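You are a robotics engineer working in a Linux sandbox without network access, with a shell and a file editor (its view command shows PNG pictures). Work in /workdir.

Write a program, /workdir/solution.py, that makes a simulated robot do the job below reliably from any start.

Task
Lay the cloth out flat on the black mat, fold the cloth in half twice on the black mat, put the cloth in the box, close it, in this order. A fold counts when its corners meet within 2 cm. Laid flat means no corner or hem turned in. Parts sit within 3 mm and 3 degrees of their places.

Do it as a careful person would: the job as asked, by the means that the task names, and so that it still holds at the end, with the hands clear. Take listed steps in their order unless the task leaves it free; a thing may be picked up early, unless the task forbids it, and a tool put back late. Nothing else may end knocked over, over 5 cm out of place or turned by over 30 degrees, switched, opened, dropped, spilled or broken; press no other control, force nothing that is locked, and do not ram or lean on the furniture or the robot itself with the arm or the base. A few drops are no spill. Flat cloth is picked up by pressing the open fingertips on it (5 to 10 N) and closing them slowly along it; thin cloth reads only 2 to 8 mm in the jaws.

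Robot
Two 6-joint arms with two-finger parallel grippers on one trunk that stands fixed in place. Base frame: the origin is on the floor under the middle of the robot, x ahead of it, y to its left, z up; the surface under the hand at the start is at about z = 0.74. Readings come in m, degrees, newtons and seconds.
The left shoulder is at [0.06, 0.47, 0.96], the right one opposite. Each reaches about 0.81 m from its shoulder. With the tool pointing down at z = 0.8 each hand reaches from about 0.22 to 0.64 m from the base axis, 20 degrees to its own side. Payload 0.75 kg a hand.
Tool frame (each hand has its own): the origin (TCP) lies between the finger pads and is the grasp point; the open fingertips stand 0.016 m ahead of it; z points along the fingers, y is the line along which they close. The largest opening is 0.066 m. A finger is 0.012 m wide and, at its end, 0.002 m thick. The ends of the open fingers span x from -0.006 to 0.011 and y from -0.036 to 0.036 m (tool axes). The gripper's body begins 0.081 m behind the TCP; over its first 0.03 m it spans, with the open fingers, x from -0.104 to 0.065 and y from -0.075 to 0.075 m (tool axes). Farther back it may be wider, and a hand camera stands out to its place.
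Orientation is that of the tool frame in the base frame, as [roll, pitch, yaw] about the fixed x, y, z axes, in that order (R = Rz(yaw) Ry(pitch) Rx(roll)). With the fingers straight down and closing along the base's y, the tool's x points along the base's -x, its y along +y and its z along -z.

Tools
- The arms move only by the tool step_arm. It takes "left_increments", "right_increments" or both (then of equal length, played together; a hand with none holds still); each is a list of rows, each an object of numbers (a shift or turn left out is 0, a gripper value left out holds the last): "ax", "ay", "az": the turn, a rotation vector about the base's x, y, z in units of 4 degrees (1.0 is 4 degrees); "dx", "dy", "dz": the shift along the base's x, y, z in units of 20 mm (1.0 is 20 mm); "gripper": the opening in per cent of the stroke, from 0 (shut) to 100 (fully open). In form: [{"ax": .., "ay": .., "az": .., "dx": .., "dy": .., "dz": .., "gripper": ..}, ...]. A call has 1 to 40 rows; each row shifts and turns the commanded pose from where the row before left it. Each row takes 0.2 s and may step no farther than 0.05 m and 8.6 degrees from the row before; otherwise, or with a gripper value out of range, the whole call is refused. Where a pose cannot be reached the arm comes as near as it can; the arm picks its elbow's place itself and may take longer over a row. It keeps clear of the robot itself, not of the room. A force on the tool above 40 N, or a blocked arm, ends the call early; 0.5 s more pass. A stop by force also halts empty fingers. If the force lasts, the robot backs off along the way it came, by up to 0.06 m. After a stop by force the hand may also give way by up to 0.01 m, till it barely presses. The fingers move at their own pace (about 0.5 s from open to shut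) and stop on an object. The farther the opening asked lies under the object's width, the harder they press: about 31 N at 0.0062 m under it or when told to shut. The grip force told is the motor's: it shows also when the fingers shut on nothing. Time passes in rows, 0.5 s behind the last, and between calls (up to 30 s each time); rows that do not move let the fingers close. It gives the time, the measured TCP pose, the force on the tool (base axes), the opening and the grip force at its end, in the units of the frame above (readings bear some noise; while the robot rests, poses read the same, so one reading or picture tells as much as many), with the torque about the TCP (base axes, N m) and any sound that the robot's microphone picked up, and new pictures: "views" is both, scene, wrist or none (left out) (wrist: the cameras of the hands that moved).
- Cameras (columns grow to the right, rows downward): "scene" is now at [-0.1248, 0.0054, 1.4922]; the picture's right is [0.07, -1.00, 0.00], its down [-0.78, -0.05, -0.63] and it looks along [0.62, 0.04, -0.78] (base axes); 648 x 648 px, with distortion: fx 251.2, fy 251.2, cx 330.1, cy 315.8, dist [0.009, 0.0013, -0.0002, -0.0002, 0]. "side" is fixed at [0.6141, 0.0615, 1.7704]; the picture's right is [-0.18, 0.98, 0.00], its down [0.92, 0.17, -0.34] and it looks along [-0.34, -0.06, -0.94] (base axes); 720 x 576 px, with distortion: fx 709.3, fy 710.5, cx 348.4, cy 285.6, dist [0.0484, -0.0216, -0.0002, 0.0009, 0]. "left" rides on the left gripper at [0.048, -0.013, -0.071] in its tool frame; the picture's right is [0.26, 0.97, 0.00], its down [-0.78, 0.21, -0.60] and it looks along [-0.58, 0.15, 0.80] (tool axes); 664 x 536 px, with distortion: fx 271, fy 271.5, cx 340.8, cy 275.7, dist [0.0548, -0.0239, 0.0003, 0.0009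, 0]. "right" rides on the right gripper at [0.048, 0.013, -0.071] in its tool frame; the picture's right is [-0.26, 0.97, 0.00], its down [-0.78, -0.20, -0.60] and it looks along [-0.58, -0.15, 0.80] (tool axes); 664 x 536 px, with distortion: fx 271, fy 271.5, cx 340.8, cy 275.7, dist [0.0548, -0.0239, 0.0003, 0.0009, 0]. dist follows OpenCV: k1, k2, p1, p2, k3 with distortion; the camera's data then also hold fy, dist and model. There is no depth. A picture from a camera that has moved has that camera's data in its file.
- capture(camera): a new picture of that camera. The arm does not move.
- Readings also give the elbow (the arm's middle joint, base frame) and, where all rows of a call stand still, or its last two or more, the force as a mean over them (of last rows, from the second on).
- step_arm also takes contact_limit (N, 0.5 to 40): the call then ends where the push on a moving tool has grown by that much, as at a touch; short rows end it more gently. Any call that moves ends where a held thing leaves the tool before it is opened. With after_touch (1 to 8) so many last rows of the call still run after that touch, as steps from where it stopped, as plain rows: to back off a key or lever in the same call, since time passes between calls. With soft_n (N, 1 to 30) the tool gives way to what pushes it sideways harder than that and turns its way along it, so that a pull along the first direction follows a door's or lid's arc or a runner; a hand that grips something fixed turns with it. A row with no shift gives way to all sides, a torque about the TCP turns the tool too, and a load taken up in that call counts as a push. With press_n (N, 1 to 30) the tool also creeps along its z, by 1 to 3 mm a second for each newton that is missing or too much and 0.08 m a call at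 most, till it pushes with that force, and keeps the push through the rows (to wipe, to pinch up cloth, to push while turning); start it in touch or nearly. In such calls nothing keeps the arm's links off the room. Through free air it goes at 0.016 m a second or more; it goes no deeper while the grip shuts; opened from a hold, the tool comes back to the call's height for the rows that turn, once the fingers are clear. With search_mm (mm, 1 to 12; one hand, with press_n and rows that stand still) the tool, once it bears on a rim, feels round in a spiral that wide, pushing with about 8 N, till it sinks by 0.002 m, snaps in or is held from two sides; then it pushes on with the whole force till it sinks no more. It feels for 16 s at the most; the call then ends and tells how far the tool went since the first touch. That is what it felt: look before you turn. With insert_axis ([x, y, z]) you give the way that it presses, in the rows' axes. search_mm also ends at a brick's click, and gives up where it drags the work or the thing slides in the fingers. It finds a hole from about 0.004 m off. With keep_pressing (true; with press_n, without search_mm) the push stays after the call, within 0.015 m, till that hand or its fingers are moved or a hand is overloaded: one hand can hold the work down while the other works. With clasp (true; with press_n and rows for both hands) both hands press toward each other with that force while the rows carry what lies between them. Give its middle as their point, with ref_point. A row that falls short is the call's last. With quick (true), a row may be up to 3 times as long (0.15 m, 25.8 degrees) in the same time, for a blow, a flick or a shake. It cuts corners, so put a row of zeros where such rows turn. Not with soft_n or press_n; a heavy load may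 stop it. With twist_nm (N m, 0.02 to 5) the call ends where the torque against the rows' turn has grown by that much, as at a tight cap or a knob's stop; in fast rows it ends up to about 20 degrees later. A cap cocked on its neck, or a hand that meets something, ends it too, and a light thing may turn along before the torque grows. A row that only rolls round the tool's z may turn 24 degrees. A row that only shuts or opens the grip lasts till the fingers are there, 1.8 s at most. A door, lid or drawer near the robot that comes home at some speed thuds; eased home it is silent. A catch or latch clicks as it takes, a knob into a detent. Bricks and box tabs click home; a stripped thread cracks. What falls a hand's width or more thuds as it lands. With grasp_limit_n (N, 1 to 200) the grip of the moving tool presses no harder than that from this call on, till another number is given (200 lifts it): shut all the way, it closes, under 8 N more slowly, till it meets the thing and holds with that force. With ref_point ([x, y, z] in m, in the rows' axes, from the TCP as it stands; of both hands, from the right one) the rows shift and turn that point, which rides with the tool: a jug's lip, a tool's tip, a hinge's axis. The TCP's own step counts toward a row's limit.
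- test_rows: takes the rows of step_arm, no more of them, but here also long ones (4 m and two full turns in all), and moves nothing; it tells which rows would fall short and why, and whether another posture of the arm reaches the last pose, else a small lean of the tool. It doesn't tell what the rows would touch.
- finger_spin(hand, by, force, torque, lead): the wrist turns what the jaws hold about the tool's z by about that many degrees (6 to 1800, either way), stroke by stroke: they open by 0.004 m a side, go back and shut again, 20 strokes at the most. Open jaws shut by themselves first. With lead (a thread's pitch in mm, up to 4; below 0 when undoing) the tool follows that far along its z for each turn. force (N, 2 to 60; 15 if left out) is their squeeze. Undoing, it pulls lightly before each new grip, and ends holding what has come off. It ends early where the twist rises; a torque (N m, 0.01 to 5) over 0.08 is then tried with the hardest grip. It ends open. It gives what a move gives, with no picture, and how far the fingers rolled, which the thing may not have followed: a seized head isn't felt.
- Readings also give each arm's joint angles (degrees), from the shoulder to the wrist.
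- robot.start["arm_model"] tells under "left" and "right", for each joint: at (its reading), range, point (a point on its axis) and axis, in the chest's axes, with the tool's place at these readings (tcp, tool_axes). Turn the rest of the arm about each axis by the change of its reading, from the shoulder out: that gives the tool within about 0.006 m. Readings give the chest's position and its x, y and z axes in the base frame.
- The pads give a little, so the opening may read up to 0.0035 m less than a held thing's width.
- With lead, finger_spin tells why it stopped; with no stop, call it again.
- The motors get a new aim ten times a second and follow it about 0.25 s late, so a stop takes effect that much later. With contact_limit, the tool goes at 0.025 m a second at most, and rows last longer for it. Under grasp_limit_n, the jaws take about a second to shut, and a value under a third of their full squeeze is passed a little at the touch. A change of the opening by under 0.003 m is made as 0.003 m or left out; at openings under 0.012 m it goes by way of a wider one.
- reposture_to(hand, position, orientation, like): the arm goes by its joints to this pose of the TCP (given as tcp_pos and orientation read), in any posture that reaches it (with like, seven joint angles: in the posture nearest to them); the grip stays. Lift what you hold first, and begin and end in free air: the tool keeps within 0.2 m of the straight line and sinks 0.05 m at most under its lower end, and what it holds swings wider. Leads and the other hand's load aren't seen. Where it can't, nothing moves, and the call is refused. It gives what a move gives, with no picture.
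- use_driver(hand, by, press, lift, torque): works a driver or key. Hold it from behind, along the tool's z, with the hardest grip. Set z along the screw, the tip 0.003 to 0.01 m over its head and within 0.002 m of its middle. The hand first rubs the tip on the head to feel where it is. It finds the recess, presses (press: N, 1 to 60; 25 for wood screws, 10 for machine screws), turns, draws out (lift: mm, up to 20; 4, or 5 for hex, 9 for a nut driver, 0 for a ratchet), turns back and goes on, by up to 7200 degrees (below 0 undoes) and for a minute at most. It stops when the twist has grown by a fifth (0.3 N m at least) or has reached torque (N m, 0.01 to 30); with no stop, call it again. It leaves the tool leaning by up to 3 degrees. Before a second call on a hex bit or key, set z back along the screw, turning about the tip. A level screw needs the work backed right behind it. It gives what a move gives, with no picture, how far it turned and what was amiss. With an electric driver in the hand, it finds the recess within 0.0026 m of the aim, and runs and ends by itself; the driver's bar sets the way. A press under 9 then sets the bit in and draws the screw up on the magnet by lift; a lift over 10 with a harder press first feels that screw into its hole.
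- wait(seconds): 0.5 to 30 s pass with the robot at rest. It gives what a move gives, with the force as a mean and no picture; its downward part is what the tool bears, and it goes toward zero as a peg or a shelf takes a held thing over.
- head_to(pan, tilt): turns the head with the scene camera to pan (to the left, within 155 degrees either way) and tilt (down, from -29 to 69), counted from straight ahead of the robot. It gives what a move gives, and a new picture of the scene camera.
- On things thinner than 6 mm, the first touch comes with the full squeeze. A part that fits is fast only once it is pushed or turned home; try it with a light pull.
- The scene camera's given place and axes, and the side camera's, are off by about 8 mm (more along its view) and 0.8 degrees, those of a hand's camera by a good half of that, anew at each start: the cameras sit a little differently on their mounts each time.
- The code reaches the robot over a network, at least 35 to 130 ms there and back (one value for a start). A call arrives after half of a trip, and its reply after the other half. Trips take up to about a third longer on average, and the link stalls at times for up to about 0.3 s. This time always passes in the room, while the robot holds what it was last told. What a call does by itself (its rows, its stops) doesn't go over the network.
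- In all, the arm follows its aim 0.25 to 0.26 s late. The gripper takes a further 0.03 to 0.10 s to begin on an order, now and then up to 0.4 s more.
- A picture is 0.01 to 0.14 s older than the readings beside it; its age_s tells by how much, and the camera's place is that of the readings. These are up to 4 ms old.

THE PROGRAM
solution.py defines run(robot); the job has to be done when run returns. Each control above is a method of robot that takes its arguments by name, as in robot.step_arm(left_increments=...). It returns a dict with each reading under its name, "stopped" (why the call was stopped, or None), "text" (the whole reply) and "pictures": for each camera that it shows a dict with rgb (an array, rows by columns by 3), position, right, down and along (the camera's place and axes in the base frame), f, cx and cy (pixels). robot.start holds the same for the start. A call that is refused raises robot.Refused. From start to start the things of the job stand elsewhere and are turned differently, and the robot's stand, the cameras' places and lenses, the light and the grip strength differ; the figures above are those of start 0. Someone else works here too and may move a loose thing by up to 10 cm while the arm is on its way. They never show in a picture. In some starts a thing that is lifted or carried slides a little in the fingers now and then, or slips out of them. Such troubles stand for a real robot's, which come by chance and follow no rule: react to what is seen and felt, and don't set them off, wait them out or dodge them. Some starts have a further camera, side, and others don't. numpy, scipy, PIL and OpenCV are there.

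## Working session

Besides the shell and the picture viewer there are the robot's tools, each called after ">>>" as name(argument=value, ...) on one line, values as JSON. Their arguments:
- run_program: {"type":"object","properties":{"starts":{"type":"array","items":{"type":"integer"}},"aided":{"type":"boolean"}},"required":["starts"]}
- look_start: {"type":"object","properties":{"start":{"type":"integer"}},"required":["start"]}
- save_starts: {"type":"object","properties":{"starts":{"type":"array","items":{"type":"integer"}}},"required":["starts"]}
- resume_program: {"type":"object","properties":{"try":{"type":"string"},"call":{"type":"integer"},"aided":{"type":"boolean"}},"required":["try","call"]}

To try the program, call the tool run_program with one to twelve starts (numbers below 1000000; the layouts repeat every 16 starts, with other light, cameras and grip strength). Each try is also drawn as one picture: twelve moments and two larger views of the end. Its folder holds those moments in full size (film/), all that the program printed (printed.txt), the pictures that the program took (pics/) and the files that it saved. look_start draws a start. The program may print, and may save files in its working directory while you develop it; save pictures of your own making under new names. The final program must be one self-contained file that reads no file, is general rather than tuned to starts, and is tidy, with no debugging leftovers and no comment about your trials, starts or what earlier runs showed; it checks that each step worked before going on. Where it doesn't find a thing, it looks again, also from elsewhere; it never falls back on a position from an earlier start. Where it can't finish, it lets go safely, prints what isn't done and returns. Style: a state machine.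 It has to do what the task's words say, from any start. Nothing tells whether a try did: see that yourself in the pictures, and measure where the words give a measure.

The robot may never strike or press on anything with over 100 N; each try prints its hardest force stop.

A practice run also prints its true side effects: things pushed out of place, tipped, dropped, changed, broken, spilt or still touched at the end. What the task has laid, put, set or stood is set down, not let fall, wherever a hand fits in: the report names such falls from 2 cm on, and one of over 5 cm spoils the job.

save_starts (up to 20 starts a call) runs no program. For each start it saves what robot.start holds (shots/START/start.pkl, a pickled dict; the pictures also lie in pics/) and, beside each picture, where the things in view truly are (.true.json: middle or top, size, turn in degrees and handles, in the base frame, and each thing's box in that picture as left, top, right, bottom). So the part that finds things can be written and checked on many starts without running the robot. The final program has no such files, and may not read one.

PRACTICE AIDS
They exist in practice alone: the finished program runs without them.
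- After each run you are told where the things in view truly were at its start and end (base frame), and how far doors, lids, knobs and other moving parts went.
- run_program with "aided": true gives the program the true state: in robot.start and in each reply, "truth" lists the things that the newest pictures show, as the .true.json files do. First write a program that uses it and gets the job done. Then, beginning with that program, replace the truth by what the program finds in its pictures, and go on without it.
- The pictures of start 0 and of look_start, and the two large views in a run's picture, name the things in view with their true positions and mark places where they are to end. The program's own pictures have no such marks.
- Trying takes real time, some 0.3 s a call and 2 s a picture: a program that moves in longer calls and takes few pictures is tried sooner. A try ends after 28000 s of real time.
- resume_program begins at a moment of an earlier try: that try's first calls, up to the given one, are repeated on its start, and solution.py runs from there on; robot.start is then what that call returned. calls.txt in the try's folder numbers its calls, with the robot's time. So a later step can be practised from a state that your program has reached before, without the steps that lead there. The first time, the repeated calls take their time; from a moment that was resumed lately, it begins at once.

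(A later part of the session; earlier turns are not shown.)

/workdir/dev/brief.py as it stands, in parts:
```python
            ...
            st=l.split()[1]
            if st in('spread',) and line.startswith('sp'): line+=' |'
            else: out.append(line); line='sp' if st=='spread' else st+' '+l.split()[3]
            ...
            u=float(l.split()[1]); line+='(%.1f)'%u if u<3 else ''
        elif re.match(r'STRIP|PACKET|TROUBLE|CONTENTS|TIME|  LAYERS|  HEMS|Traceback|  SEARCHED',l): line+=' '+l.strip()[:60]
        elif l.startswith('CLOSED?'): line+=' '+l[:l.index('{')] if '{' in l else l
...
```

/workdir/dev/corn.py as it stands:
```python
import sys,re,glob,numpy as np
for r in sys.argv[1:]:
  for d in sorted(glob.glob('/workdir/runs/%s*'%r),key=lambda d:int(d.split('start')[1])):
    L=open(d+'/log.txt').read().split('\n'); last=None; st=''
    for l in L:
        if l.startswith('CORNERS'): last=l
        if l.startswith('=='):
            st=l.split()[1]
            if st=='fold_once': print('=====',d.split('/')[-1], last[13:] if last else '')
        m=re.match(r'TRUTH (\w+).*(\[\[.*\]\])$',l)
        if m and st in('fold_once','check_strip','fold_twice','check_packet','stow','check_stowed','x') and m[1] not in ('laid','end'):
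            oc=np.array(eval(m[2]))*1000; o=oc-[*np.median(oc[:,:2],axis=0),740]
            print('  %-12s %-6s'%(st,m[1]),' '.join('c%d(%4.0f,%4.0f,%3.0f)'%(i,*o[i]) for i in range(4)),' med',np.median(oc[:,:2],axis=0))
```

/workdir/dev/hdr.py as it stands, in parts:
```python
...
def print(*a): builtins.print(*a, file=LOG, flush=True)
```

>>> run_program(starts=[48,49,50,51,52,53,54,55,57,58,59,61], aided=true)

```text
start 48: the program ran to its end; ended at 755 s after 473 calls; force stops 0; side effects: none; picture: runs/079_start48/film.png
truly, at the start (base frame, m): cloth middle [0.454, 0.008, 0.764], its own corners [[0.368, 0.081, 0.741], [0.45, -0.004, 0.741], [0.454, -0.095, 0.751], [0.493, 0.087, 0.741]], 21% lying open; black mat top [0.483, 0.03, 0.74], turned -90.0 degrees; box top [0.416, 0.294, 0.744], turned -4.0 degrees; cloth box middle [0.416, 0.294, 0.77], turned -4.0 degrees; box lid middle [0.383, -0.254, 0.759], turned 94.0 degrees
truly, at the end (base frame, m): cloth middle [0.434, -0.004, 0.742], its own corners [[0.592, -0.147, 0.741], [0.294, -0.15, 0.741], [0.276, 0.147, 0.741], [0.582, 0.146, 0.741]], 98% lying open; black mat top [0.483, 0.03, 0.74], turned -90.0 degrees; box top [0.409, 0.388, 0.744], turned -5.0 degrees; cloth box middle [0.409, 0.388, 0.77], turned -5.0 degrees; box lid middle [0.361, -0.47, 0.759], turned 90.0 degrees; swabs carton middle [0.723, 0.483, 0.845], turned -92.0 degrees; polish carton middle [0.723, 0.477, 0.775], turned -90.0 degrees

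start 49: the program ran to its end; ended at 848 s after 517 calls; force stops 1, the hardest at 41 N; side effects: none; picture: runs/079_start49/film.png
truly, at the start (base frame, m): cloth middle [0.428, 0.006, 0.763], its own corners [[0.342, 0.072, 0.741], [0.4, -0.017, 0.741], [0.429, -0.097, 0.741], [0.507, 0.082, 0.741]], 20% lying open; black mat top [0.483, 0.03, 0.74], turned -90.0 degrees; box top [0.466, 0.338, 0.744], turned 126.0 degrees; cloth box middle [0.466, 0.338, 0.77], turned 126.0 degrees; box lid middle [0.364, -0.271, 0.759], turned 175.0 degrees; swabs carton middle [0.723, 0.483, 0.845], turned -92.0 degrees; polish carton middle [0.723, 0.477, 0.775], turned -90.0 degrees
truly, at the end (base frame, m): cloth middle [0.35, 0.014, 0.745], its own corners [[0.418, 0.082, 0.747], [0.412, 0.099, 0.743], [0.431, 0.096, 0.741], [0.435, 0.071, 0.748]], 28% lying open; black mat top [0.483, 0.03, 0.74], turned -90.0 degrees; box top [0.415, 0.387, 0.744], turned 126.0 degrees; cloth box middle [0.415, 0.387, 0.77], turned 126.0 degrees; box lid middle [0.372, -0.468, 0.759], turned -179.0 degrees

start 50: the program ran to its end; ended at 710 s after 453 calls; force stops 0; side effects: none; picture: runs/079_start50/film.png
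truly, at the start (base frame, m): cloth middle [0.479, -0.072, 0.762], its own corners [[0.406, 0.023, 0.741], [0.457, -0.075, 0.741], [0.454, -0.16, 0.751], [0.57, -0.007, 0.741]], 27% lying open; black mat top [0.483, -0.02, 0.74], turned -90.0 degrees; box top [0.41, 0.277, 0.744], turned -42.0 degrees; cloth box middle [0.41, 0.277, 0.77], turned -42.0 degrees; box lid middle [0.352, -0.35, 0.759], turned -7.0 degrees
truly, at the end (base frame, m): cloth middle [0.344, 0.014, 0.746], its own corners [[0.385, 0.112, 0.747], [0.423, 0.082, 0.744], [0.426, 0.08, 0.743], [0.382, 0.08, 0.741]], 28% lying open; black mat top [0.483, -0.02, 0.74], turned -90.0 degrees; box top [0.414, 0.382, 0.744], turned -41.0 degrees; cloth box middle [0.414, 0.382, 0.77], turned -41.0 degrees; box lid middle [0.359, -0.472, 0.759], turned 0.0 degrees

start 51: the program ran to its end; ended at 703 s after 428 calls; force stops 0; side effects: none; picture: runs/079_start51/film.png
truly, at the start (base frame, m): cloth middle [0.488, -0.063, 0.765], its own corners [[0.409, 0.015, 0.741], [0.475, -0.07, 0.741], [0.469, -0.171, 0.741], [0.588, 0.008, 0.741]], 22% lying open; black mat top [0.533, -0.02, 0.74], turned -90.0 degrees; box top [0.421, 0.308, 0.744], turned -88.0 degrees; cloth box middle [0.421, 0.308, 0.77], turned -88.0 degrees; box lid middle [0.482, -0.359, 0.759], turned -97.0 degrees
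truly, at the end (base frame, m): cloth middle [0.413, 0.035, 0.747], its own corners [[0.576, -0.077, 0.745], [0.271, -0.092, 0.741], [0.374, 0.063, 0.752], [0.552, 0.103, 0.741]], 66% lying open; black mat top [0.533, -0.02, 0.74], turned -90.0 degrees; box top [0.408, 0.382, 0.744], turned -89.0 degrees; cloth box middle [0.408, 0.382, 0.77], turned -89.0 degrees; box lid middle [0.353, -0.47, 0.759], turned -90.0 degrees

start 52: the program ran to its end; ended at 738 s after 423 calls; force stops 0; side effects: none; picture: runs/079_start52/film.png
truly, at the start (base frame, m): cloth middle [0.455, -0.025, 0.768], its own corners [[0.396, 0.062, 0.741], [0.44, -0.027, 0.741], [0.417, -0.122, 0.741], [0.533, 0.056, 0.75]], 18% lying open; black mat top [0.483, 0.03, 0.74], turned -90.0 degrees; box top [0.463, 0.39, 0.744], turned -78.0 degrees; cloth box middle [0.463, 0.39, 0.77], turned -78.0 degrees; box lid middle [0.455, -0.331, 0.759], turned 24.0 degrees; swabs carton middle [0.723, 0.483, 0.845], turned -92.0 degrees; polish carton middle [0.723, 0.477, 0.775], turned -90.0 degrees
truly, at the end (base frame, m): cloth middle [0.333, -0.017, 0.749], its own corners [[0.345, 0.095, 0.742], [0.261, 0.138, 0.741], [0.259, -0.149, 0.765], [0.287, -0.178, 0.748]], 47% lying open; black mat top [0.483, 0.03, 0.74], turned -90.0 degrees; box top [0.463, 0.39, 0.744], turned -78.0 degrees; cloth box middle [0.463, 0.39, 0.77], turned -78.0 degrees; box lid middle [0.357, -0.473, 0.759], turned -1.0 degrees

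start 53: the program ran to its end; ended at 861 s after 564 calls; force stops 0; side effects: none; picture: runs/079_start53/film.png
truly, at the start (base frame, m): cloth middle [0.526, 0.017, 0.761], its own corners [[0.444, 0.099, 0.741], [0.504, -0.003, 0.741], [0.536, -0.06, 0.77], [0.565, 0.101, 0.741]], 25% lying open; black mat top [0.533, 0.03, 0.74], turned -90.0 degrees; box top [0.509, 0.264, 0.744], turned 47.0 degrees; cloth box middle [0.509, 0.264, 0.77], turned 47.0 degrees; box lid middle [0.595, -0.219, 0.759], turned -91.0 degrees
truly, at the end (base frame, m): cloth middle [0.342, 0.001, 0.747], its own corners [[0.418, 0.079, 0.741], [0.418, 0.084, 0.749], [0.422, 0.069, 0.746], [0.411, 0.051, 0.741]], 27% lying open; black mat top [0.533, 0.03, 0.74], turned -90.0 degrees; box top [0.403, 0.392, 0.744], turned 47.0 degrees; cloth box middle [0.403, 0.392, 0.77], turned 47.0 degrees; box lid middle [0.362, -0.466, 0.759], turned -90.0 degrees

start 54: the program ran to its end; ended at 755 s after 459 calls; force stops 0; side effects: none; picture: runs/079_start54/film.png
truly, at the start (base frame, m): cloth middle [0.406, -0.037, 0.765], its own corners [[0.328, 0.036, 0.741], [0.4, -0.056, 0.741], [0.419, -0.142, 0.741], [0.401, 0.059, 0.749]], 19% lying open; black mat top [0.533, -0.02, 0.74], turned -90.0 degrees; box top [0.395, 0.281, 0.744], turned 45.0 degrees; cloth box middle [0.395, 0.281, 0.77], turned 45.0 degrees; box lid middle [0.475, -0.324, 0.759], turned -82.0 degrees
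truly, at the end (base frame, m): cloth middle [0.331, -0.002, 0.745], its own corners [[0.488, -0.106, 0.741], [0.383, 0.173, 0.762], [0.382, 0.097, 0.741], [0.249, -0.142, 0.742]], 63% lying open; black mat top [0.533, -0.02, 0.74], turned -90.0 degrees; box top [0.403, 0.382, 0.744], turned 46.0 degrees; cloth box middle [0.403, 0.382, 0.77], turned 46.0 degrees; box lid middle [0.355, -0.472, 0.759], turned -90.0 degrees

start 55: the program ran to its end; ended at 738 s after 414 calls; force stops 0; side effects: none; picture: runs/079_start55/film.png
truly, at the start (base frame, m): cloth middle [0.44, -0.002, 0.765], its own corners [[0.339, 0.046, 0.741], [0.424, -0.017, 0.741], [0.452, -0.08, 0.758], [0.436, 0.087, 0.741]], 22% lying open; black mat top [0.483, -0.02, 0.74], turned -90.0 degrees; box top [0.452, 0.231, 0.744], turned 157.0 degrees; cloth box middle [0.452, 0.231, 0.77], turned 157.0 degrees; box lid middle [0.443, -0.403, 0.759], turned -180.0 degrees
truly, at the end (base frame, m): cloth middle [0.333, -0.023, 0.749], its own corners [[0.5, 0.008, 0.743], [0.265, 0.153, 0.741], [0.391, -0.069, 0.76], [0.32, -0.162, 0.741]], 54% lying open; black mat top [0.483, -0.02, 0.74], turned -90.0 degrees; box top [0.413, 0.38, 0.744], turned 158.0 degrees; cloth box middle [0.413, 0.38, 0.77], turned 158.0 degrees; box lid middle [0.357, -0.47, 0.759], turned -180.0 degrees
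Trouble at 'spread': an arm fell short of its way

start 57: the program ran to its end; ended at 724 s after 430 calls; force stops 0; side effects: none; picture: runs/079_start57/film.png
truly, at the start (base frame, m): cloth middle [0.506, -0.022, 0.766], its own corners [[0.406, 0.018, 0.741], [0.491, -0.04, 0.741], [0.524, -0.122, 0.742], [0.525, 0.037, 0.741]], 20% lying open; black mat top [0.583, -0.02, 0.74], turned -90.0 degrees; box top [0.535, 0.232, 0.744], turned -21.0 degrees; cloth box middle [0.535, 0.232, 0.77], turned -21.0 degrees; box lid middle [0.549, -0.302, 0.759], turned 18.0 degrees
truly, at the end (base frame, m): cloth middle [0.4, -0.035, 0.747], its own corners [[0.468, -0.139, 0.757], [0.542, 0.065, 0.741], [0.249, 0.072, 0.748], [0.28, -0.029, 0.751]], 58% lying open; black mat top [0.583, -0.02, 0.74], turned -90.0 degrees; box top [0.415, 0.384, 0.744], turned -22.0 degrees; cloth box middle [0.415, 0.384, 0.77], turned -22.0 degrees; box lid middle [0.373, -0.464, 0.759], turned 1.0 degrees
Trouble at 'spread': an arm fell short of its way
Trouble at 'spread': an arm fell short of its way

start 58: the program ran to its end; ended at 743 s after 389 calls; force stops 0; side effects: none; picture: runs/079_start58/film.png
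truly, at the start (base frame, m): cloth middle [0.473, 0.01, 0.764], its own corners [[0.381, 0.072, 0.741], [0.45, 0.002, 0.741], [0.474, -0.088, 0.741], [0.546, 0.041, 0.741]], 19% lying open; black mat top [0.583, 0.03, 0.74], turned -90.0 degrees; box top [0.569, 0.252, 0.744], turned 179.0 degrees; cloth box middle [0.569, 0.252, 0.77], turned 179.0 degrees; box lid middle [0.537, -0.27, 0.759], turned 130.0 degrees; head body middle [0.497, -1.04, 0.776], turned -90.0 degrees; kitting board middle [0.533, -1.08, 0.752], turned -90.0 degrees
truly, at the end (base frame, m): cloth middle [0.412, 0.002, 0.742], its own corners [[0.255, -0.149, 0.749], [0.55, -0.136, 0.758], [0.568, 0.158, 0.748], [0.269, 0.149, 0.749]], 97% lying open; black mat top [0.583, 0.03, 0.74], turned -90.0 degrees; box top [0.411, 0.383, 0.744], turned 178.0 degrees; cloth box middle [0.411, 0.383, 0.77], turned 178.0 degrees; box lid middle [0.354, -0.473, 0.759], turned 90.0 degrees

start 59: the program ran to its end; ended at 1052 s after 652 calls; force stops 0; side effects: none; picture: runs/079_start59/film.png
truly, at the start (base frame, m): cloth middle [0.476, -0.015, 0.764], its own corners [[0.372, 0.032, 0.741], [0.456, -0.036, 0.741], [0.482, -0.082, 0.741], [0.505, 0.093, 0.741]], 23% lying open; black mat top [0.483, -0.02, 0.74], turned -90.0 degrees; box top [0.379, 0.293, 0.744], turned 126.0 degrees; cloth box middle [0.379, 0.293, 0.77], turned 126.0 degrees; box lid middle [0.376, -0.417, 0.759], turned 22.0 degrees
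truly, at the end (base frame, m): cloth middle [0.404, 0.031, 0.76], its own corners [[0.371, 0.061, 0.741], [0.393, 0.037, 0.741], [0.517, -0.004, 0.741], [0.461, -0.013, 0.742]], 23% lying open; black mat top [0.483, -0.02, 0.74], turned -90.0 degrees; box top [0.406, 0.388, 0.744], turned 127.0 degrees; cloth box middle [0.406, 0.388, 0.77], turned 127.0 degrees; box lid middle [0.355, -0.468, 0.759], turned 0.0 degrees
Trouble at 'check_packet': an arm fell short of its way
Trouble at 'check_packet': an arm fell short of its way
Trouble at 'check_packet': an arm fell short of its way
Trouble at 'check_packet': an arm fell short of its way
Trouble at 'check_packet': an arm fell short of its way

start 61: the program ran to its end; ended at 715 s after 458 calls; force stops 0; side effects: none; picture: runs/079_start61/film.png
truly, at the start (base frame, m): cloth middle [0.499, -0.037, 0.764], its own corners [[0.409, 0.034, 0.741], [0.478, -0.05, 0.741], [0.505, -0.149, 0.741], [0.538, 0.042, 0.741]], 21% lying open; black mat top [0.533, -0.02, 0.74], turned -90.0 degrees; box top [0.517, 0.269, 0.744], turned -167.0 degrees; cloth box middle [0.517, 0.269, 0.77], turned -167.0 degrees; box lid middle [0.633, -0.274, 0.759], turned 101.0 degrees
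truly, at the end (base frame, m): cloth middle [0.34, -0.006, 0.748], its own corners [[0.365, 0.111, 0.746], [0.332, 0.123, 0.747], [0.455, -0.03, 0.741], [0.464, -0.039, 0.747]], 37% lying open; black mat top [0.533, -0.02, 0.74], turned -90.0 degrees; box top [0.398, 0.382, 0.744], turned -167.0 degrees; cloth box middle [0.398, 0.382, 0.77], turned -167.0 degrees; box lid middle [0.354, -0.468, 0.759], turned 90.0 degrees
```

```bash
cd /workdir; sed -i "s/if st in('spread',) and line.startswith('sp'): line+=' |'/if st in('spread','iron') and line.startswith('sp'): line+=' |' if st=='spread' else ' IRON'/; s/r'STRIP|PACKET|/r'VARIANT|  FLIP|  SHUT|  THICK|STRIP|PACKET|/" dev/brief.py; python3 dev/brief.py 079
```

```text
===== 079_start48
 VARIANT tilt 2.5
sp 0.21 | 0.65 | 0.98(0.5) IRON | 0.98(0.5)
fold_once t=322 p2.2,2.2 hang:[19,307,6,308] laid:[5,312,6,314]
check_strip t=359 look:[5,312,7,314] STRIP 1
check_strip t=386 look:[4,314,9,315] STRIP 4
fold_twice t=396 LAYERS 2 1 0.0035 SHUT 0.0022 SHUT 0.0078 HEMS 0.0022 p2.2 hang:[129,80,197,18] laid:[134,69,202,11]
check_packet t=490 look:[136,69,202,9] PACKET inf
sp 0.36 | 0.62 | 0.64 | 0.66 | 0.98(1.1) IRON | TIME 0.98
===== 079_start49
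 VARIANT tilt 1.5
sp 0.2 | 0.53 | 0.99(0.5) IRON | 0.98(0.7)
fold_once t=291 p2.3,2.3 hang:[310,13,311,39] laid:[316,9,315,13]
check_strip t=337 look:[315,9,315,15] STRIP 8
check_strip t=363 look:[314,19,316,20] STRIP 12
fold_twice t=372 LAYERS 1 1 0.0035 SHUT 0.0015 SHUT 0.0023 HEMS 0.0027 p2.7 hang:[48,221,107,194] laid:[28,271,65,237]
check_packet t=480 look:[23,271,63,237] PACKET inf
sp 0.38 | 0.7 | 0.98(0.6) IRON | 0.99(0.5)
fold_once t=654 p1.9,2.3 hang:[18,315,5,312] laid:[5,317,6,317]
check_strip t=690 look:[5,317,6,317] STRIP 6
check_strip t=717 look:[9,316,12,317] STRIP 7
fold_twice t=726 LAYERS 2 0 0.0035 LAYERS 0 1 0.0085 SHUT 0.0019 SHUT 0.0076 HEMS 0.0049 p1.9 hang:39 laid:37
check_packet t=840 look:37 PACKET 56
sp TIME 0.28
===== 079_start50
 VARIANT tilt 2.5
sp 0.27 | 0.44 | 0.8 | 0.97(1.6) IRON | 0.98(1.4) FLIP -1.0 | 0.98(1.1) IRON | 0.99(0.7)
fold_once t=516 p2.5,2.8 hang:[299,38,305,14] laid:[309,12,316,11]
check_strip t=553 look:[308,13,316,11] STRIP 3
check_strip t=578 look:[311,15,316,7] STRIP 1
fold_twice t=587 LAYERS 2 1 0.0035 SHUT 0.0018 SHUT 0.0064 HEMS 0.0035 p1.8 hang:55 laid:50
check_packet t=677 look:50 PACKET 39
sp 0.27 | TIME 0.28
===== 079_start51
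 VARIANT tilt 2.5
sp 0.22 | 0.77 | 0.96(1.2) IRON | 0.97(1.1) FLIP -1.0 | 0.99(1.1) IRON | 0.98(0.7)
fold_once t=383 p2.7,2.3 hang:[4,307,12,306] laid:[4,314,7,309]
check_strip t=420 look:[4,314,8,309] STRIP 3
check_strip t=446 look:[3,315,9,314] STRIP 2
fold_twice t=455 LAYERS 2 1 0.0035 SHUT 0.0019 SHUT 0.0065 HEMS 0.0025 p1.7 hang:[103,99,205,18] laid:[179,91,223,14]
check_packet t=560 look:[178,91,222,14] PACKET inf
sp 0.39 | 0.54 | 0.66 | TIME 0.66
===== 079_start52
 VARIANT tilt 2.5
sp 0.18 | 0.46 | 0.35 | 0.54 | 0.97(1.5) IRON | 0.97(0.9)
fold_once t=363 p2.3,2.0 hang:[310,49,302,24] laid:[312,44,310,23]
check_strip t=398 look:[312,44,310,23] STRIP 30
sp 0.53 | 0.5 | 0.5 | 0.46 | 0.48 | 0.48 | 0.5 | TIME 0.47
===== 079_start53
 VARIANT tilt 2.5
sp 0.25 | 0.44 | 0.9 | 0.99(0.6) IRON | 0.99(0.6)
fold_once t=355 p2.0,2.4 hang:[307,18,310,23] laid:[314,5,314,7]
check_strip t=392 look:[315,6,314,7] STRIP 7
check_strip t=418 look:[316,7,316,9] STRIP 2
fold_twice t=426 LAYERS 2 1 0.0035 SHUT 0.0056 HEMS 0.0018 p2.0 hang:[126,101,9,182] laid:[61,161,16,168]
check_packet t=508 look:[60,161,16,168] PACKET 316
sp 0.34 | 0.65 | 0.97(1.1) IRON | 0.97(1.0)
fold_once t=686 p2.2,2.4 hang:[15,307,8,300] laid:[13,315,8,301]
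check_strip t=721 look:[13,314,9,300] STRIP 3
check_strip t=747 look:[7,318,7,310] STRIP 0
fold_twice t=756 LAYERS 2 1 0.0035 SHUT 0.0054 HEMS 0.0028 p2.0 hang:57 laid:36
check_packet t=854 look:35 PACKET 41
sp TIME 0.27
===== 079_start54
 VARIANT tilt 2.5
sp 0.19 | 0.53 | 0.91(2.5) | 0.98(1.3) IRON | 0.99(1.1) FLIP 1.0 | 0.99(1.4) IRON | 0.99(0.9)
fold_once t=456 p2.3,2.3 hang:[303,22,306,28] laid:[312,20,307,6]
check_strip t=490 look:[312,20,307,6] STRIP 9
check_strip t=516 look:[312,18,311,7] STRIP 4
fold_twice t=526 LAYERS 2 1 0.0035 SHUT 0.0021 SHUT 0.006 HEMS 0.0026 p6.0 hang:[76,126,32,213] laid:[73,122,39,192]
check_packet t=625 look:[74,120,39,192] PACKET inf
sp 0.34 | 0.6 | TIME 0.63
===== 079_start55
 VARIANT tilt 2.5
sp 0.22 | 0.66 | 0.65 | 0.5 TROUBLE spread an arm fell short of its way | 0.96(1.4) IRON | 0.96(0.8)
fold_once t=396 p2.1,2.0 hang:[21,308,9,308] laid:[9,316,3,310]
check_strip t=433 look:[10,316,3,310] STRIP 4
check_strip t=459 look:[7,316,5,314] STRIP 5
fold_twice t=468 LAYERS 2 1 0.0035 SHUT 0.0089 HEMS 0.002 p2.2 hang:51 laid:33
check_packet t=563 look:33 PACKET 43
sp 0.24 | 0.31 | 0.47 | TIME 0.54
===== 079_start57
 VARIANT tilt 1.5
sp 0.2 | 0.21 | 0.43 | 0.87 | 0.96(0.8) IRON | 0.97(0.8)
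fold_once t=372 p2.3,1.9 hang:[16,312,9,311] laid:[6,314,10,319]
check_strip t=406 look:[6,314,10,319] STRIP 9
check_strip t=432 look:[12,315,12,318] STRIP 7
fold_twice t=441 LAYERS 2 1 0.0035 SHUT 0.0061 HEMS 0.0019 p1.5 hang:[65,29,119,87] laid:[88,18,136,50]
check_packet t=520 look:[88,19,136,50] PACKET inf
sp 0.33 | 0.46 TROUBLE spread an arm fell short of its way | 0.46 TROUBLE spread an arm fell short of its way | 0.28 | TIME 0.58
===== 079_start58
 VARIANT tilt 2.5
sp 0.19 | 0.51 | 0.89(2.9) | 0.92(2.4) | 0.97(1.2) IRON | 0.98(1.3) FLIP 1.0 | 0.35 | 0.42 | 0.83 | 0.88 | 0.86 | TIME 0.97
===== 079_start59
 VARIANT tilt 2.5
sp 0.23 | 0.53 | 0.62 | 0.77 | 0.77 | 0.79 | 0.99(1.1) IRON | 0.99(0.6)
fold_once t=462 p2.2,2.2 hang:[23,307,6,307] laid:[13,314,11,311]
check_strip t=502 look:[12,313,11,311] STRIP 7
check_strip t=528 look:[7,315,12,313] STRIP 5
fold_twice t=538 LAYERS 2 1 0.0035 SHUT 0.0081 HEMS 0.0019 p2.2 hang:54 laid:29
check_packet t=622 look:29 PACKET 1
check_packet t=648 look:30 PACKET 5 TROUBLE check_packet an arm fell short of its way
check_packet t=680 look:30 PACKET 4
check_packet t=700 look:32 PACKET 3 TROUBLE check_packet an arm fell short of its way
check_packet t=731 look:32 PACKET 3
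check_packet t=752 look:34 PACKET 0 TROUBLE check_packet an arm fell short of its way
check_packet t=782 look:35 PACKET 1
check_packet t=809 look:35 PACKET 2 TROUBLE check_packet an arm fell short of its way
check_packet t=841 look:35 PACKET 6
check_packet t=861 look:37 PACKET 12 TROUBLE check_packet an arm fell short of its way
check_packet t=892 look:38 PACKET 12
check_packet t=913 look:40 PACKET 24 THICK [1.17 2.29]
stow t=950 p2.2 taken:45 over:[75,23,185,111] in:[64,13,133,95]
check_stowed t=994 box:[62,11,133,99] CONTENTS 0.024696 0.003654 p3.1
check_stowed t=1035 box:[117,33,131,57] CONTENTS 0.0 0.001512
check_packet t=1044 look:[117,33,131,57] PACKET inf
sp TIME 0.23
===== 079_start61
 VARIANT tilt 2.5
sp 0.21 | 0.61 | 0.69 | 0.88 | 0.99(0.8) IRON | 0.99(0.8)
fold_once t=384 p2.2,2.2 hang:[20,309,27,308] laid:[13,312,21,312]
check_strip t=425 look:[11,310,20,312] STRIP 8
check_strip t=452 look:[13,314,23,313] STRIP 9
fold_twice t=462 LAYERS 2 1 0.0035 SHUT 0.0018 SHUT 0.0073 HEMS 0.0029 p25.9 p0.0 p0.0
check_packet t=571 look:[48,209,82,314] PACKET inf
check_strip t=580 look:[48,209,82,314] STRIP 4
check_strip t=607 look:[48,210,83,314] STRIP 0
fold_twice t=616 LAYERS 1 1 0.0035 SHUT 0.002 SHUT 0.0099 HEMS 0.0097 p2.1 hang:[164,22,187,69] laid:[182,33,196,15]
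check_packet t=705 look:[180,35,196,14] PACKET inf
sp TIME 0.37
```

```bash
cd /workdir; python3 dev/corn.py 079_start53 079_start55 079_start59 079_start49 079_start50 | cut -c1-150 | head -70; grep -n "STOP\|TROUBLE" runs/079_start59/log.txt | head; ls runs/079_start48 | tr '\n' ' '
```

```text
===== 079_start53 d k0=c1 in-2 lat2 z1 b4 | k1=c2 in1 lat2 z1 b4 | k2=c3 in10 lat-3 z1 b6 | k3=c0 in3 lat-8 z8 b4
  fold_once    hang   c0(  16, 154, 43) c1(  -2, 152, 42) c2( -20,-156, 40) c3(   2,-152, 40)  med [215.5 -39.5]
  check_strip  look   c0(  -2, 160,  2) c1(  -4, 155,  1) c2(   2,-159,  8) c3(   6,-155,  5)  med [323.5 -41. ]
  check_strip  look   c0(   0, 160,  2) c1(  -5, 156,  1) c2(   0,-160,  7) c3(   7,-156,  4)  med [322.  -41.5]
  fold_twice   hang   c0(  17, -46,  1) c1(   1,  46, 36) c2(  -1,  56, 34) c3( -99, -94,  5)  med [531.   18.5]
  check_packet look   c0(  65, -72,  1) c1(  -6,  72,  1) c2( -12,  88,  2) c3(   6, -80, 12)  med [427.    0.5]
===== 079_start53 d k0=c2 in0 lat-10 z3 b9 | k1=c3 in17 lat5 z1 b15 | k2=c0 in7 lat2 z11 b1 | k3=c1 in20 lat-11 z1 b11
  fold_once    hang   c0(   8,-160, 40) c1(  -2, 147, 42) c2(  -4, 153, 38) c3(   2,-147, 44)  med [211.5 -44. ]
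  check_strip  look   c0(   0,-163,  3) c1(   5, 151,  9) c2(  -3, 150, 13) c3(   0,-150,  3)  med [325. -40.]
  check_strip  look   c0(   2,-161,  1) c1(   4, 157,  5) c2(  -3, 155,  5) c3(  -2,-155,  1)  med [323. -42.]
  fold_twice   hang   c0(  -8,  14, 37) c1(   8,   6, 43) c2(  40, -10, 47) c3( -16,  -6, 38)  med [552.5  74.5]
  check_packet look   c0(   0,   5,  1) c1(   0,  10,  9) c2(   4,  -5,  6) c3(  -7, -23,  1)  med [418.  74.]
===== 079_start55 d k0=c2 in-1 lat6 z1 b7 | k1=c3 in11 lat3 z1 b12 | k2=c0 in6 lat-1 z1 b4 | k3=c1 in4 lat-4 z1 b4
  fold_once    hang   c0(  20,-157, 38) c1(  -2, 150, 42) c2(  -2, 158, 45) c3(   2,-150, 45)  med [201.5 -39. ]
  check_strip  look   c0(  -2,-162,  7) c1(  -0, 154,  1) c2(   0, 156,  2) c3(   0,-154,  6)  med [317.5 -37.5]
  check_strip  look   c0(   0,-162,  6) c1(   2, 154,  1) c2(   0, 160,  2) c3(   0,-154,  6)  med [315.  -38.5]
  fold_twice   hang   c0( -12,  26, 39) c1(  12,   4, 42) c2(  20,  -8, 34) c3( -30,  -4, 35)  med [556.5  59.5]
  check_packet look   c0(  -3,  12,  1) c1(   1,   2,  4) c2(   7,  -2,  4) c3(  -1, -20,  2)  med [420.   65.5]
===== 079_start59 d k0=c0 in4 lat-2 z11 b6 | k1=c1 in0 lat-3 z1 b5 | k2=c2 in8 lat-2 z1 b7 | k3=c3 in21 lat-5 z1 b9
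  fold_once    hang   c0( -24, 156, 43) c1(   4,-150, 36) c2(   4,-156, 33) c3(  -4, 150, 50)  med [215.5 -40.5]
  check_strip  look   c0(  -1, 160, 22) c1(  -8,-152,  2) c2(   1,-158,  3) c3(   2, 152, 13)  med [325.  -45.5]
  check_strip  look   c0(  -1, 160, 14) c1(  -7,-154,  1) c2(   4,-158,  3) c3(   1, 154, 10)  med [321.  -45.5]
  fold_twice   hang   c0(  37,  -2, 41) c1(  -5,  -5, 29) c2(  -9,  26, 34) c3(   5,   2, 31)  med [542.  53.]
  check_packet look   c0(   2,   1, 14) c1(  -2, -25,  2) c2(  -6,   4,  1) c3(   4,  -1, 12)  med [418.5  67. ]
  check_packet look   c0(   2,   1, 13) c1(  -2, -26,  1) c2(  -6,   4,  1) c3(   8,  -1, 13)  med [418.5  68. ]
  check_packet look   c0(   2,   1, 13) c1(  -2, -26,  1) c2(  -6,   4,  1) c3(   8,  -1, 13)  med [418.5  68. ]
  check_packet look   c0(   3,   2, 14) c1(  -3, -27,  1) c2(  -7,   3,  1) c3(   7,  -2, 13)  med [419.  69.]
  check_packet look   c0(   3,   2, 14) c1(  -3, -27,  1) c2(  -7,   3,  1) c3(   7,  -2, 13)  med [419.  69.]
  check_packet look   c0(   3,   3, 14) c1(  -3, -28,  1) c2(  -7,   2,  1) c3(   7,  -2, 13)  med [419.  70.]
  check_packet look   c0(   3,   3, 15) c1(  -3, -28,  1) c2(  -7,   2,  1) c3(   7,  -2, 13)  med [419.  70.]
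  check_packet look   c0(   3,   5, 13) c1(  -3, -27,  1) c2(  -4,   1,  1) c3(  10,  -1, 13)  med [419.  69.]
  check_packet look   c0(   3,   5, 13) c1(  -3, -27,  1) c2(  -4,   1,  1) c3(  10,  -1, 13)  med [419.  69.]
  check_packet look   c0(   2,   6, 14) c1(  -2, -28,  1) c2(  -2,   0,  1) c3(  14,  -0, 13)  med [417.5  70.5]
  check_packet look   c0(   2,   8, 14) c1(  -2, -28,  1) c2(  -2,   0,  1) c3(  14,  -0, 13)  med [417.5  70.5]
  check_packet look   c0(   0,   7, 16) c1(  -0, -30,  1) c2(  -2,  -2,  1) c3(  14,   2, 12)  med [416.5  72. ]
  stow         taken  c0( -12,  11, 13) c1(   0, -30,  1) c2(  -0,  -1,  1) c3(  14,   1, 13)  med [415.5  72. ]
  stow         over   c0( -14,  28, 47) c1( -20,  40, 28) c2(  19,-140,  3) c3(  14, -28,  8)  med [537.  471.5]
  stow         in     c0( -38,   4,  7) c1( -26,   1, 11) c2(  79, -80, 12) c3(  26,  -1,  9)  med [490. 437.]
  check_stowed box    c0( -36,   2,  8) c1( -26,   2, 12) c2(  71, -90,  9) c3(  26,  -2,  5)  med [488.  440.5]
  check_stowed box    c0( -56,  44,  1) c1( -34,  20,  1) c2(  90, -20,  1) c3(  34, -30,  2)  med [427.   16.5]
  check_packet look   c0( -56,  44,  1) c1( -34,  20,  1) c2(  90, -20,  1) c3(  34, -30,  2)  med [427.   16.5]
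===== 079_start49 d k0=c3 in-1 lat2 z11 b0 | k1=c0 in5 lat2 z1 b3 | k2=c1 in3 lat-5 z1 b6 | k3=c2 in-6 lat1 z1 b3
  fold_once    hang   c0(  -4,-160, 35) c1(   4,-150, 38) c2(  14, 160, 56) c3( -24, 150, 48)  med [208.5 -39.5]
  check_strip  look   c0(  -4,-161,  5) c1(   1,-154,  2) c2(  12, 161,  8) c3(  -1, 154, 12)  med [331. -36.]
  check_strip  look   c0( -16,-160,  2) c1(   2,-154,  1) c2(  14, 162,  6) c3(  -2, 154, 12)  med [328.5 -36.5]
  fold_twice   hang   c0( -14,  72, 86) c1( -65,-124,  1) c2(  28, -72,  1) c3(  14,  76,125)  med [553.   43.5]
  check_packet look   c0( -44,  98,  1) c1(  44,-158,  6) c2(  61, -98,  1) c3( -65, 103, 10)  med [421.  21.]
===== 079_start49 d k0=c0 in2 lat7 z1 b2 | k1=c1 in7 lat-5 z1 b4 | k2=c2 in-5 lat-11 z1 b1 | k3=c3 in-4 lat0 z10 b1
  fold_once    hang   c0( -14, 155, 33) c1(  -0,-160, 36) c2(   0,-155, 35) c3(   4, 157, 35)  med [225.5 -38. ]
  check_strip  look   c0(  -4, 156,  2) c1(   2,-161,  2) c2(   4,-156,  1) c3(  -2, 161,  1)  med [326.5 -41. ]
  check_strip  look   c0(  -2, 154,  2) c1(  -2,-162,  1) c2(   8,-154,  2) c3(   2, 162,  1)  med [322.5 -42.5]
  fold_twice   hang   c0(  16,  -7, 55) c1(  -8,   7, 48) c2( -12,  10, 33) c3(   8, -20, 34)  med [543.5  80. ]
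  check_packet look   c0(  -6,  -7,  7) c1( -12,  10,  3) c2(   6,   7,  1) c3(  10, -18,  8)  med [424.5  89. ]
===== 079_start50 d k0=c0 in8 lat-1 z14 b7 | k1=c3 in6 lat7 z1 b10 | k2=c2 in3 lat3 z6 b5 | k3=c1 in17 lat-1 z20 b9
  fold_once    hang   c0( -10, 150, 40) c1(  27, 148, 46) c2(   6,-156, 35) c3(  -6,-148, 35)  med [213.  -45.5]
  check_strip  look   c0(  -0, 154, 14) c1(  -0, 155,  1) c2(   2,-161,  1) c3(   0,-154,  9)  med [321.5 -45. ]
  check_strip  look   c0(  -1, 156, 16) c1(   1, 158,  1) c2(   4,-158,  1) c3(  -2,-156,  1)  med [320.  -47.5]
  fold_twice   hang   c0(  24,   2, 69) c1(   4, -36, 36) c2(  -4,  -0, 30) c3(  -8,   0, 57)  med [530.5  82.5]
  check_packet look   c0( -16,  12, 12) c1(  16, -20,  3) c2(  16,   0,  6) c3( -30,   0,  1)  med [410.  80.]
28:   STOP t=176 stopped in row 3 (left hand): the held thing left the tool; the commanded pose is now the measured one
45:   STOP t=305 stopped in row 3 (right hand): the held thing left the tool; the commanded pose is now the measured one
53:   STOP t=345 stopped in row 3 (right hand): the held thing left the tool; the commanded pose is now the measured one
61:   STOP t=373 stopped in row 3 (right hand): the held thing left the tool; the commanded pose is now the measured one
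80:   STOP t=476 stopped in row 2 (left hand): the held thing left the tool; the commanded pose is now the measured one
116:   STOP t=672 row 12 (row 12: joint 6 at its end (1 is at the shoulder); short by 0.002 m and 6.0 degrees)
117:TROUBLE check_packet an arm fell short of its way
128:   STOP t=724 row 12 (row 12: joint 6 at its end (1 is at the shoulder); short by 0.004 m and 5.0 degrees)
129:TROUBLE check_packet an arm fell short of its way
140:   STOP t=775 row 12 (row 12: joint 6 at its end (1 is at the shoulder); short by 0.002 m and 5.0 degrees)
calls.txt film film.png fold_once1.pkl fold_twice1.pkl log.txt pics printed.txt shot01.png shot02.png shot03.png shot04.png shot05.png shot06.png shot07.png shot08.png shot09.png shot10.png shot11.png shot12.png shot13.png shot14.png shot15.png shot16.png shot17.png shot18.png shot19.png shot20.png snap01.pkl snap02.pkl snap03.pkl snap04.pkl snap05.pkl snap06.pkl snap07.pkl snap08.pkl snap09.pkl snap10.pkl snap11.pkl snap12.pkl solution.py spread1.pkl trace.txt 
```

```bash
cd /workdir; cat dev/pick.py; for s in 48 53 55 59; do grep -n "FEEL\|LAYERS\|SHUT\|HEMS\|STOP t=[4-9]" runs/079_start$s/log.txt | head -12; done; python3 - <<'P'
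import cv2,glob
for s in (48,55,59):
    print(s,[ (f[-6:-4],cv2.imread(f).shape[:2]) for f in sorted(glob.glob('/workdir/runs/079_start%d/shot*.png'%s))])
P
```

```text
"""pick.py W COLS NAMES... : NAMES like 074_start32:12,13"""
import sys,cv2,numpy as np,glob
W=int(sys.argv[1]); C=int(sys.argv[2]); ims=[]
for a in sys.argv[3:]:
    d,ks=a.split(':'); fs=sorted(glob.glob('/workdir/runs/%s*/shot*.png'%d))
    for k in ks.split(','):
        im=cv2.resize(cv2.imread(fs[int(k)-1] if int(k)>0 else fs[int(k)]),(W,W),interpolation=cv2.INTER_AREA); cv2.putText(im,d[-2:]+':'+k,(3,W-6),0,0.5,(255,255,255),1); ims.append(im)
while len(ims)%C: ims.append(np.zeros_like(ims[0]))
cv2.imwrite('/workdir/view/m.png',np.vstack([np.hstack(ims[i:i+C]) for i in range(0,len(ims),C)]))
4:   STOP t=69 stopped in row 7 (left hand): the arm was blocked (upper arm on something outside); the commanded pose is now the measured one
63:  FEEL [ 0.2 -1. ] 2.45 [ 3.1 -1.6 12.1]
64:  FEEL [ 0.2 -1.5] 4.57 [ 5.  -7.3 14. ]
65:  FEEL [ 0.  -0.3] 4.92 [1.7 3.9 9.7]
66:  FEEL [-0.2 -2. ] 3.56 [0.9 3.  9.3]
67:  LAYERS 2 1 0.0035
68:  SHUT 0.0022
69:  FEEL [ 0.9 -1.2] 4.81 [ 1.1 -2.4 11.8]
70:  SHUT 0.0078
71:  HEMS 0.0022
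102:   STOP t=645 stopped in row 3 (right hand): the held thing left the tool; the commanded pose is now the measured one
8:   STOP t=77 stopped in row 15 (right hand): the held thing left the tool; the commanded pose is now the measured one
76:  FEEL [-0.5  1.4] -1.34 [ 3.6 -6.6 11.4]
77:  FEEL [2.1 2.1] 1.02 [ 0.1 -3.  11.8]
78:  FEEL [ 0.2 -0.9] 0.71 [ 2.4 -1.5 14.5]
79:  FEEL [-0.8  0.9] 0.03 [ 5.  -6.5 13.3]
80:  LAYERS 2 1 0.0035
81:  SHUT 0.0056
82:  HEMS 0.0018
97:   STOP t=539 stopped in row 2 (right hand): the held thing left the tool; the commanded pose is now the measured one
138:  FEEL [ 0.8 -0.8] -1.06 [-1.2  4.7 12.1]
139:  FEEL [0.3 0. ] 0.87 [ 0.7  3.2 12.1]
140:  FEEL [1.2 0.4] 0.84 [ 5.2 -9.  13.8]
79:  FEEL [ 0.3 -0.8] -1.04 [ 0.8  0.1 13.8]
80:  FEEL [0.6 1. ] 1.21 [  4.3 -11.   11.7]
81:  FEEL [0.3 0.2] 1.29 [ 1.4  3.7 10.2]
82:  FEEL [-0.6  1. ] 0.11 [ 3.8 -5.1 13.4]
83:  LAYERS 2 1 0.0035
84:  SHUT 0.0089
85:  HEMS 0.002
80:   STOP t=476 stopped in row 2 (left hand): the held thing left the tool; the commanded pose is now the measured one
95:  FEEL [ 1.9 -1. ] 1.05 [ 1.4 -1.4 13.5]
96:  FEEL [ 0.4 -0.5] 3.12 [ 1.2 -1.5 12.4]
97:  FEEL [1.2 0.1] 3.14 [-0.7  5.3 12.7]
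98:  FEEL [-0.2 -2. ] 2.3 [-0.7  7.7  9.4]
99:  LAYERS 2 1 0.0035
100:  SHUT 0.0081
101:  HEMS 0.0019
115:  FEEL [ 0.2 -0.6] 1.8 [ 1.1  3.3 11.6]
116:   STOP t=672 row 12 (row 12: joint 6 at its end (1 is at the shoulder); short by 0.002 m and 6.0 degrees)
127:  FEEL [-0.4  0.3] 1.71 [ 2.1 -0.9 13. ]
128:   STOP t=724 row 12 (row 12: joint 6 at its end (1 is at the shoulder); short by 0.004 m and 5.0 degrees)
48 [('01', (480, 480)), ('02', (480, 480)), ('03', (480, 480)), ('04', (480, 480)), ('05', (480, 480)), ('06', (480, 480)), ('07', (600, 600)), ('08', (480, 480)), ('09', (480, 480)), ('10', (600, 600)), ('11', (600, 600)), ('12', (600, 600)), ('13', (600, 600)), ('14', (480, 480)), ('15', (480, 480)), ('16', (480, 480)), ('17', (480, 480)), ('18', (480, 480)), ('19', (480, 480)), ('20', (480, 480))]
55 [('01', (480, 480)), ('02', (480, 480)), ('03', (480, 480)), ('04', (480, 480)), ('05', (480, 480)), ('06', (480, 480)), ('07', (480, 480)), ('08', (480, 480)), ('09', (600, 600)), ('10', (480, 480)), ('11', (480, 480)), ('12', (600, 600)), ('13', (600, 600)), ('14', (600, 600)), ('15', (480, 480)), ('16', (480, 480)), ('17', (480, 480)), ('18', (480, 480))]
59 [('01', (480, 480)), ('02', (480, 480)), ('03', (480, 480)), ('04', (480, 480)), ('05', (480, 480)), ('06', (480, 480)), ('07', (480, 480)), ('08', (480, 480)), ('09', (480, 480)), ('10', (480, 480)), ('11', (600, 600)), ('12', (480, 480)), ('13', (480, 480)), ('14', (600, 600)), ('15', (600, 600)), ('16', (600, 600)), ('17', (480, 480)), ('18', (480, 480)), ('19', (480, 480)), ('20', (480, 480)), ('21', (480, 480)), ('22', (480, 480)), ('23', (480, 480)), ('24', (480, 480)), ('25', (480, 480)), ('26', (480, 480)), ('27', (480, 480)), ('28', (480, 480)), ('29', (600, 600)), ('30', (600, 600)), ('31', (480, 480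)), ('32', (480, 480)), ('33', (480, 480))]
```

```bash
cd /workdir; python3 dev/pick.py 400 4 079_start48:10,11,12,13 079_start55:12,13,14,15 079_start59:14,15,16,17
```

```text
(no output)
```

View /workdir/view/m.png

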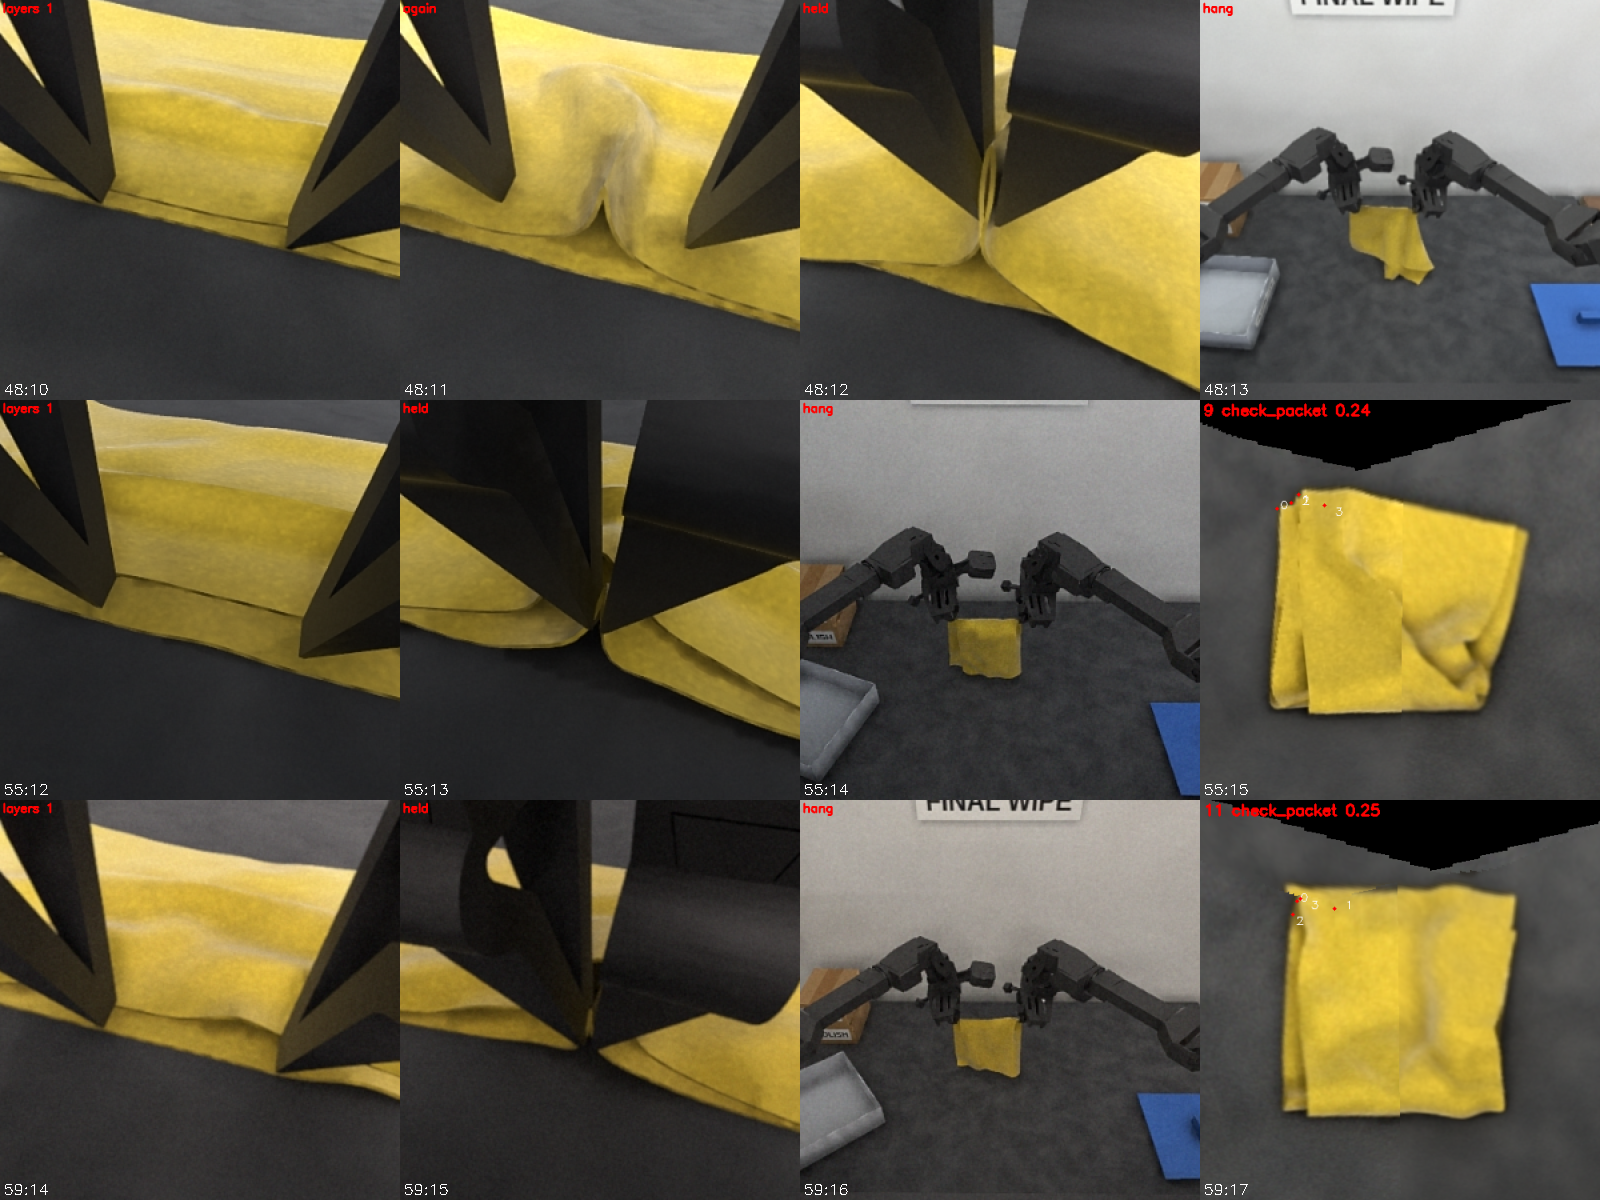

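```bash
cd /workdir; for f in $(ls dev/e*.py | sort -V); do echo "$f: $(grep -h '^def \|"""' $f | grep -v 'def run' | tr -d '\n' | cut -c1-230)"; done; ls runs | tr '\n' ' ' | cut -c1-1500
```

```text
dev/e1.py: 
dev/e2.py: 
dev/e3.py: 
dev/e4.py: 
dev/e5.py: 
dev/e6.py: 
dev/e7.py: 
dev/e8.py: 
dev/e9.py: 
dev/e10.py: 
dev/e11.py: 
dev/e12.py: 
dev/e13.py: 
dev/e14.py: def natural_lay(L, inset, opening, how, press=6.0):
dev/e15.py: 
dev/e16.py: 
dev/e17.py: 
dev/e18.py: 
dev/e19.py: 
dev/e20.py: 
dev/e21.py: 
dev/e22.py: 
dev/e23.py: 
dev/e24.py: 
dev/e25.py: 
dev/e26.py: 
dev/e27.py: 
dev/e28.py: 
dev/e29.py: def trial(L, side, g, force, text, lift=0.04):
dev/e30.py: 
dev/e31.py: def trial(L, side, g, force, text, lift=0.04):
dev/e32.py: 
dev/e33.py: 
dev/e34.py: def setup(robot):def clear():
dev/e35.py: 
dev/e36.py: 
dev/e37.py: def guard(f, *a):def look(text):def cloth_part(rnd):
dev/e38.py: 
dev/e39.py: 
dev/e40.py: def wide(side, text):def twice(outline, square, OVERLAP=0.007, BACK=0.011, ROCK=30, W=0.052, STRETCH=0.004):
dev/e41.py: 
dev/e42.py: def wide(side, text):def twice(outline, square, BACK=0.020, LEAN=28, W=0.052, STRETCH=0.004):
dev/e43.py: def wide(side, text):def scoop(grip, force=5.0):def twice(outline, square, BITE=0.028, BEHIND=0.014, W=0.052):
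dev/e44.py: def wide(side, text):def twice(outline, square, BACK=0.020, LEAN=18, W=0.052, HEEL=0.004):
dev/e45.py: 
dev/e46.py: def tips(text):def finger(side, p, out):
dev/e47.py: def go(sq, ks, mode, way, flip=False):    """ks: left, right corner"""
dev/e48.py: def iron(sq, ks, force=3.0, start=0.065):    """ks: left corner, right corner of one diagonal"""def flip(sq, ks, way):
dev/e49.py: 
003_start0 004_start0 005_start0 005_start12 005_start22 005_start8 006_start8 007_start0 007_start17 007_start8 008_start0 008_start13 008_start20 008_start8 009_start13 009_start20 009_start22 009_start8 010_start0 010_start13 010_start20 010_start8 011_start0 011_start20 011_start22 011_start8 012_start8 013_start8 014_start8 015_start0 015_start1 015_start10 015_start11 015_start13 015_start2 015_start3 015_start4 015_start5 015_start6 015_start7 015_start9 016_start7 017_start7 018_start7 019_start7 020_start7 021_start7 022_start7 023_start7 024_start7 025_start7 026_start7 027_start7 028_start7 029_start7 030_start7 031_start7 032_start7 033_start7 034_start7 035_start7 036_start7 037_start7 038_start7 039_start7 040_start7 041_start7 042_start7 043_start7 044_start7 045_start7 046_start7 047_start7 048_start7 049_start7 050_start7 051_start7 052_start7 053_start7 054_start7 055_start7 056_start0 056_start1 056_start10 056_start12 056_start13 056_start24 056_start3 056_start4 056_start5 056_start6 056_start7 056_start9 057_start0 057_start1 057_start10 057_start12 057_start13 057_start24 057_start3 057_start4 057_start5 057_start6 057_start7 057_start9 058_start6 059_start0 059_start1 059_start10 059_start12 059_start13 059_start24 059_start3 059_start4 059_start5 059_start6 059_start7 059_start9 060_start0 061_start0 062_start13 063_start24 064_start13 065_start13 066_start13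 067_start13 068_start13 069_start13 070_start13 071_start13 072_start0 072_start13 072_start2
```

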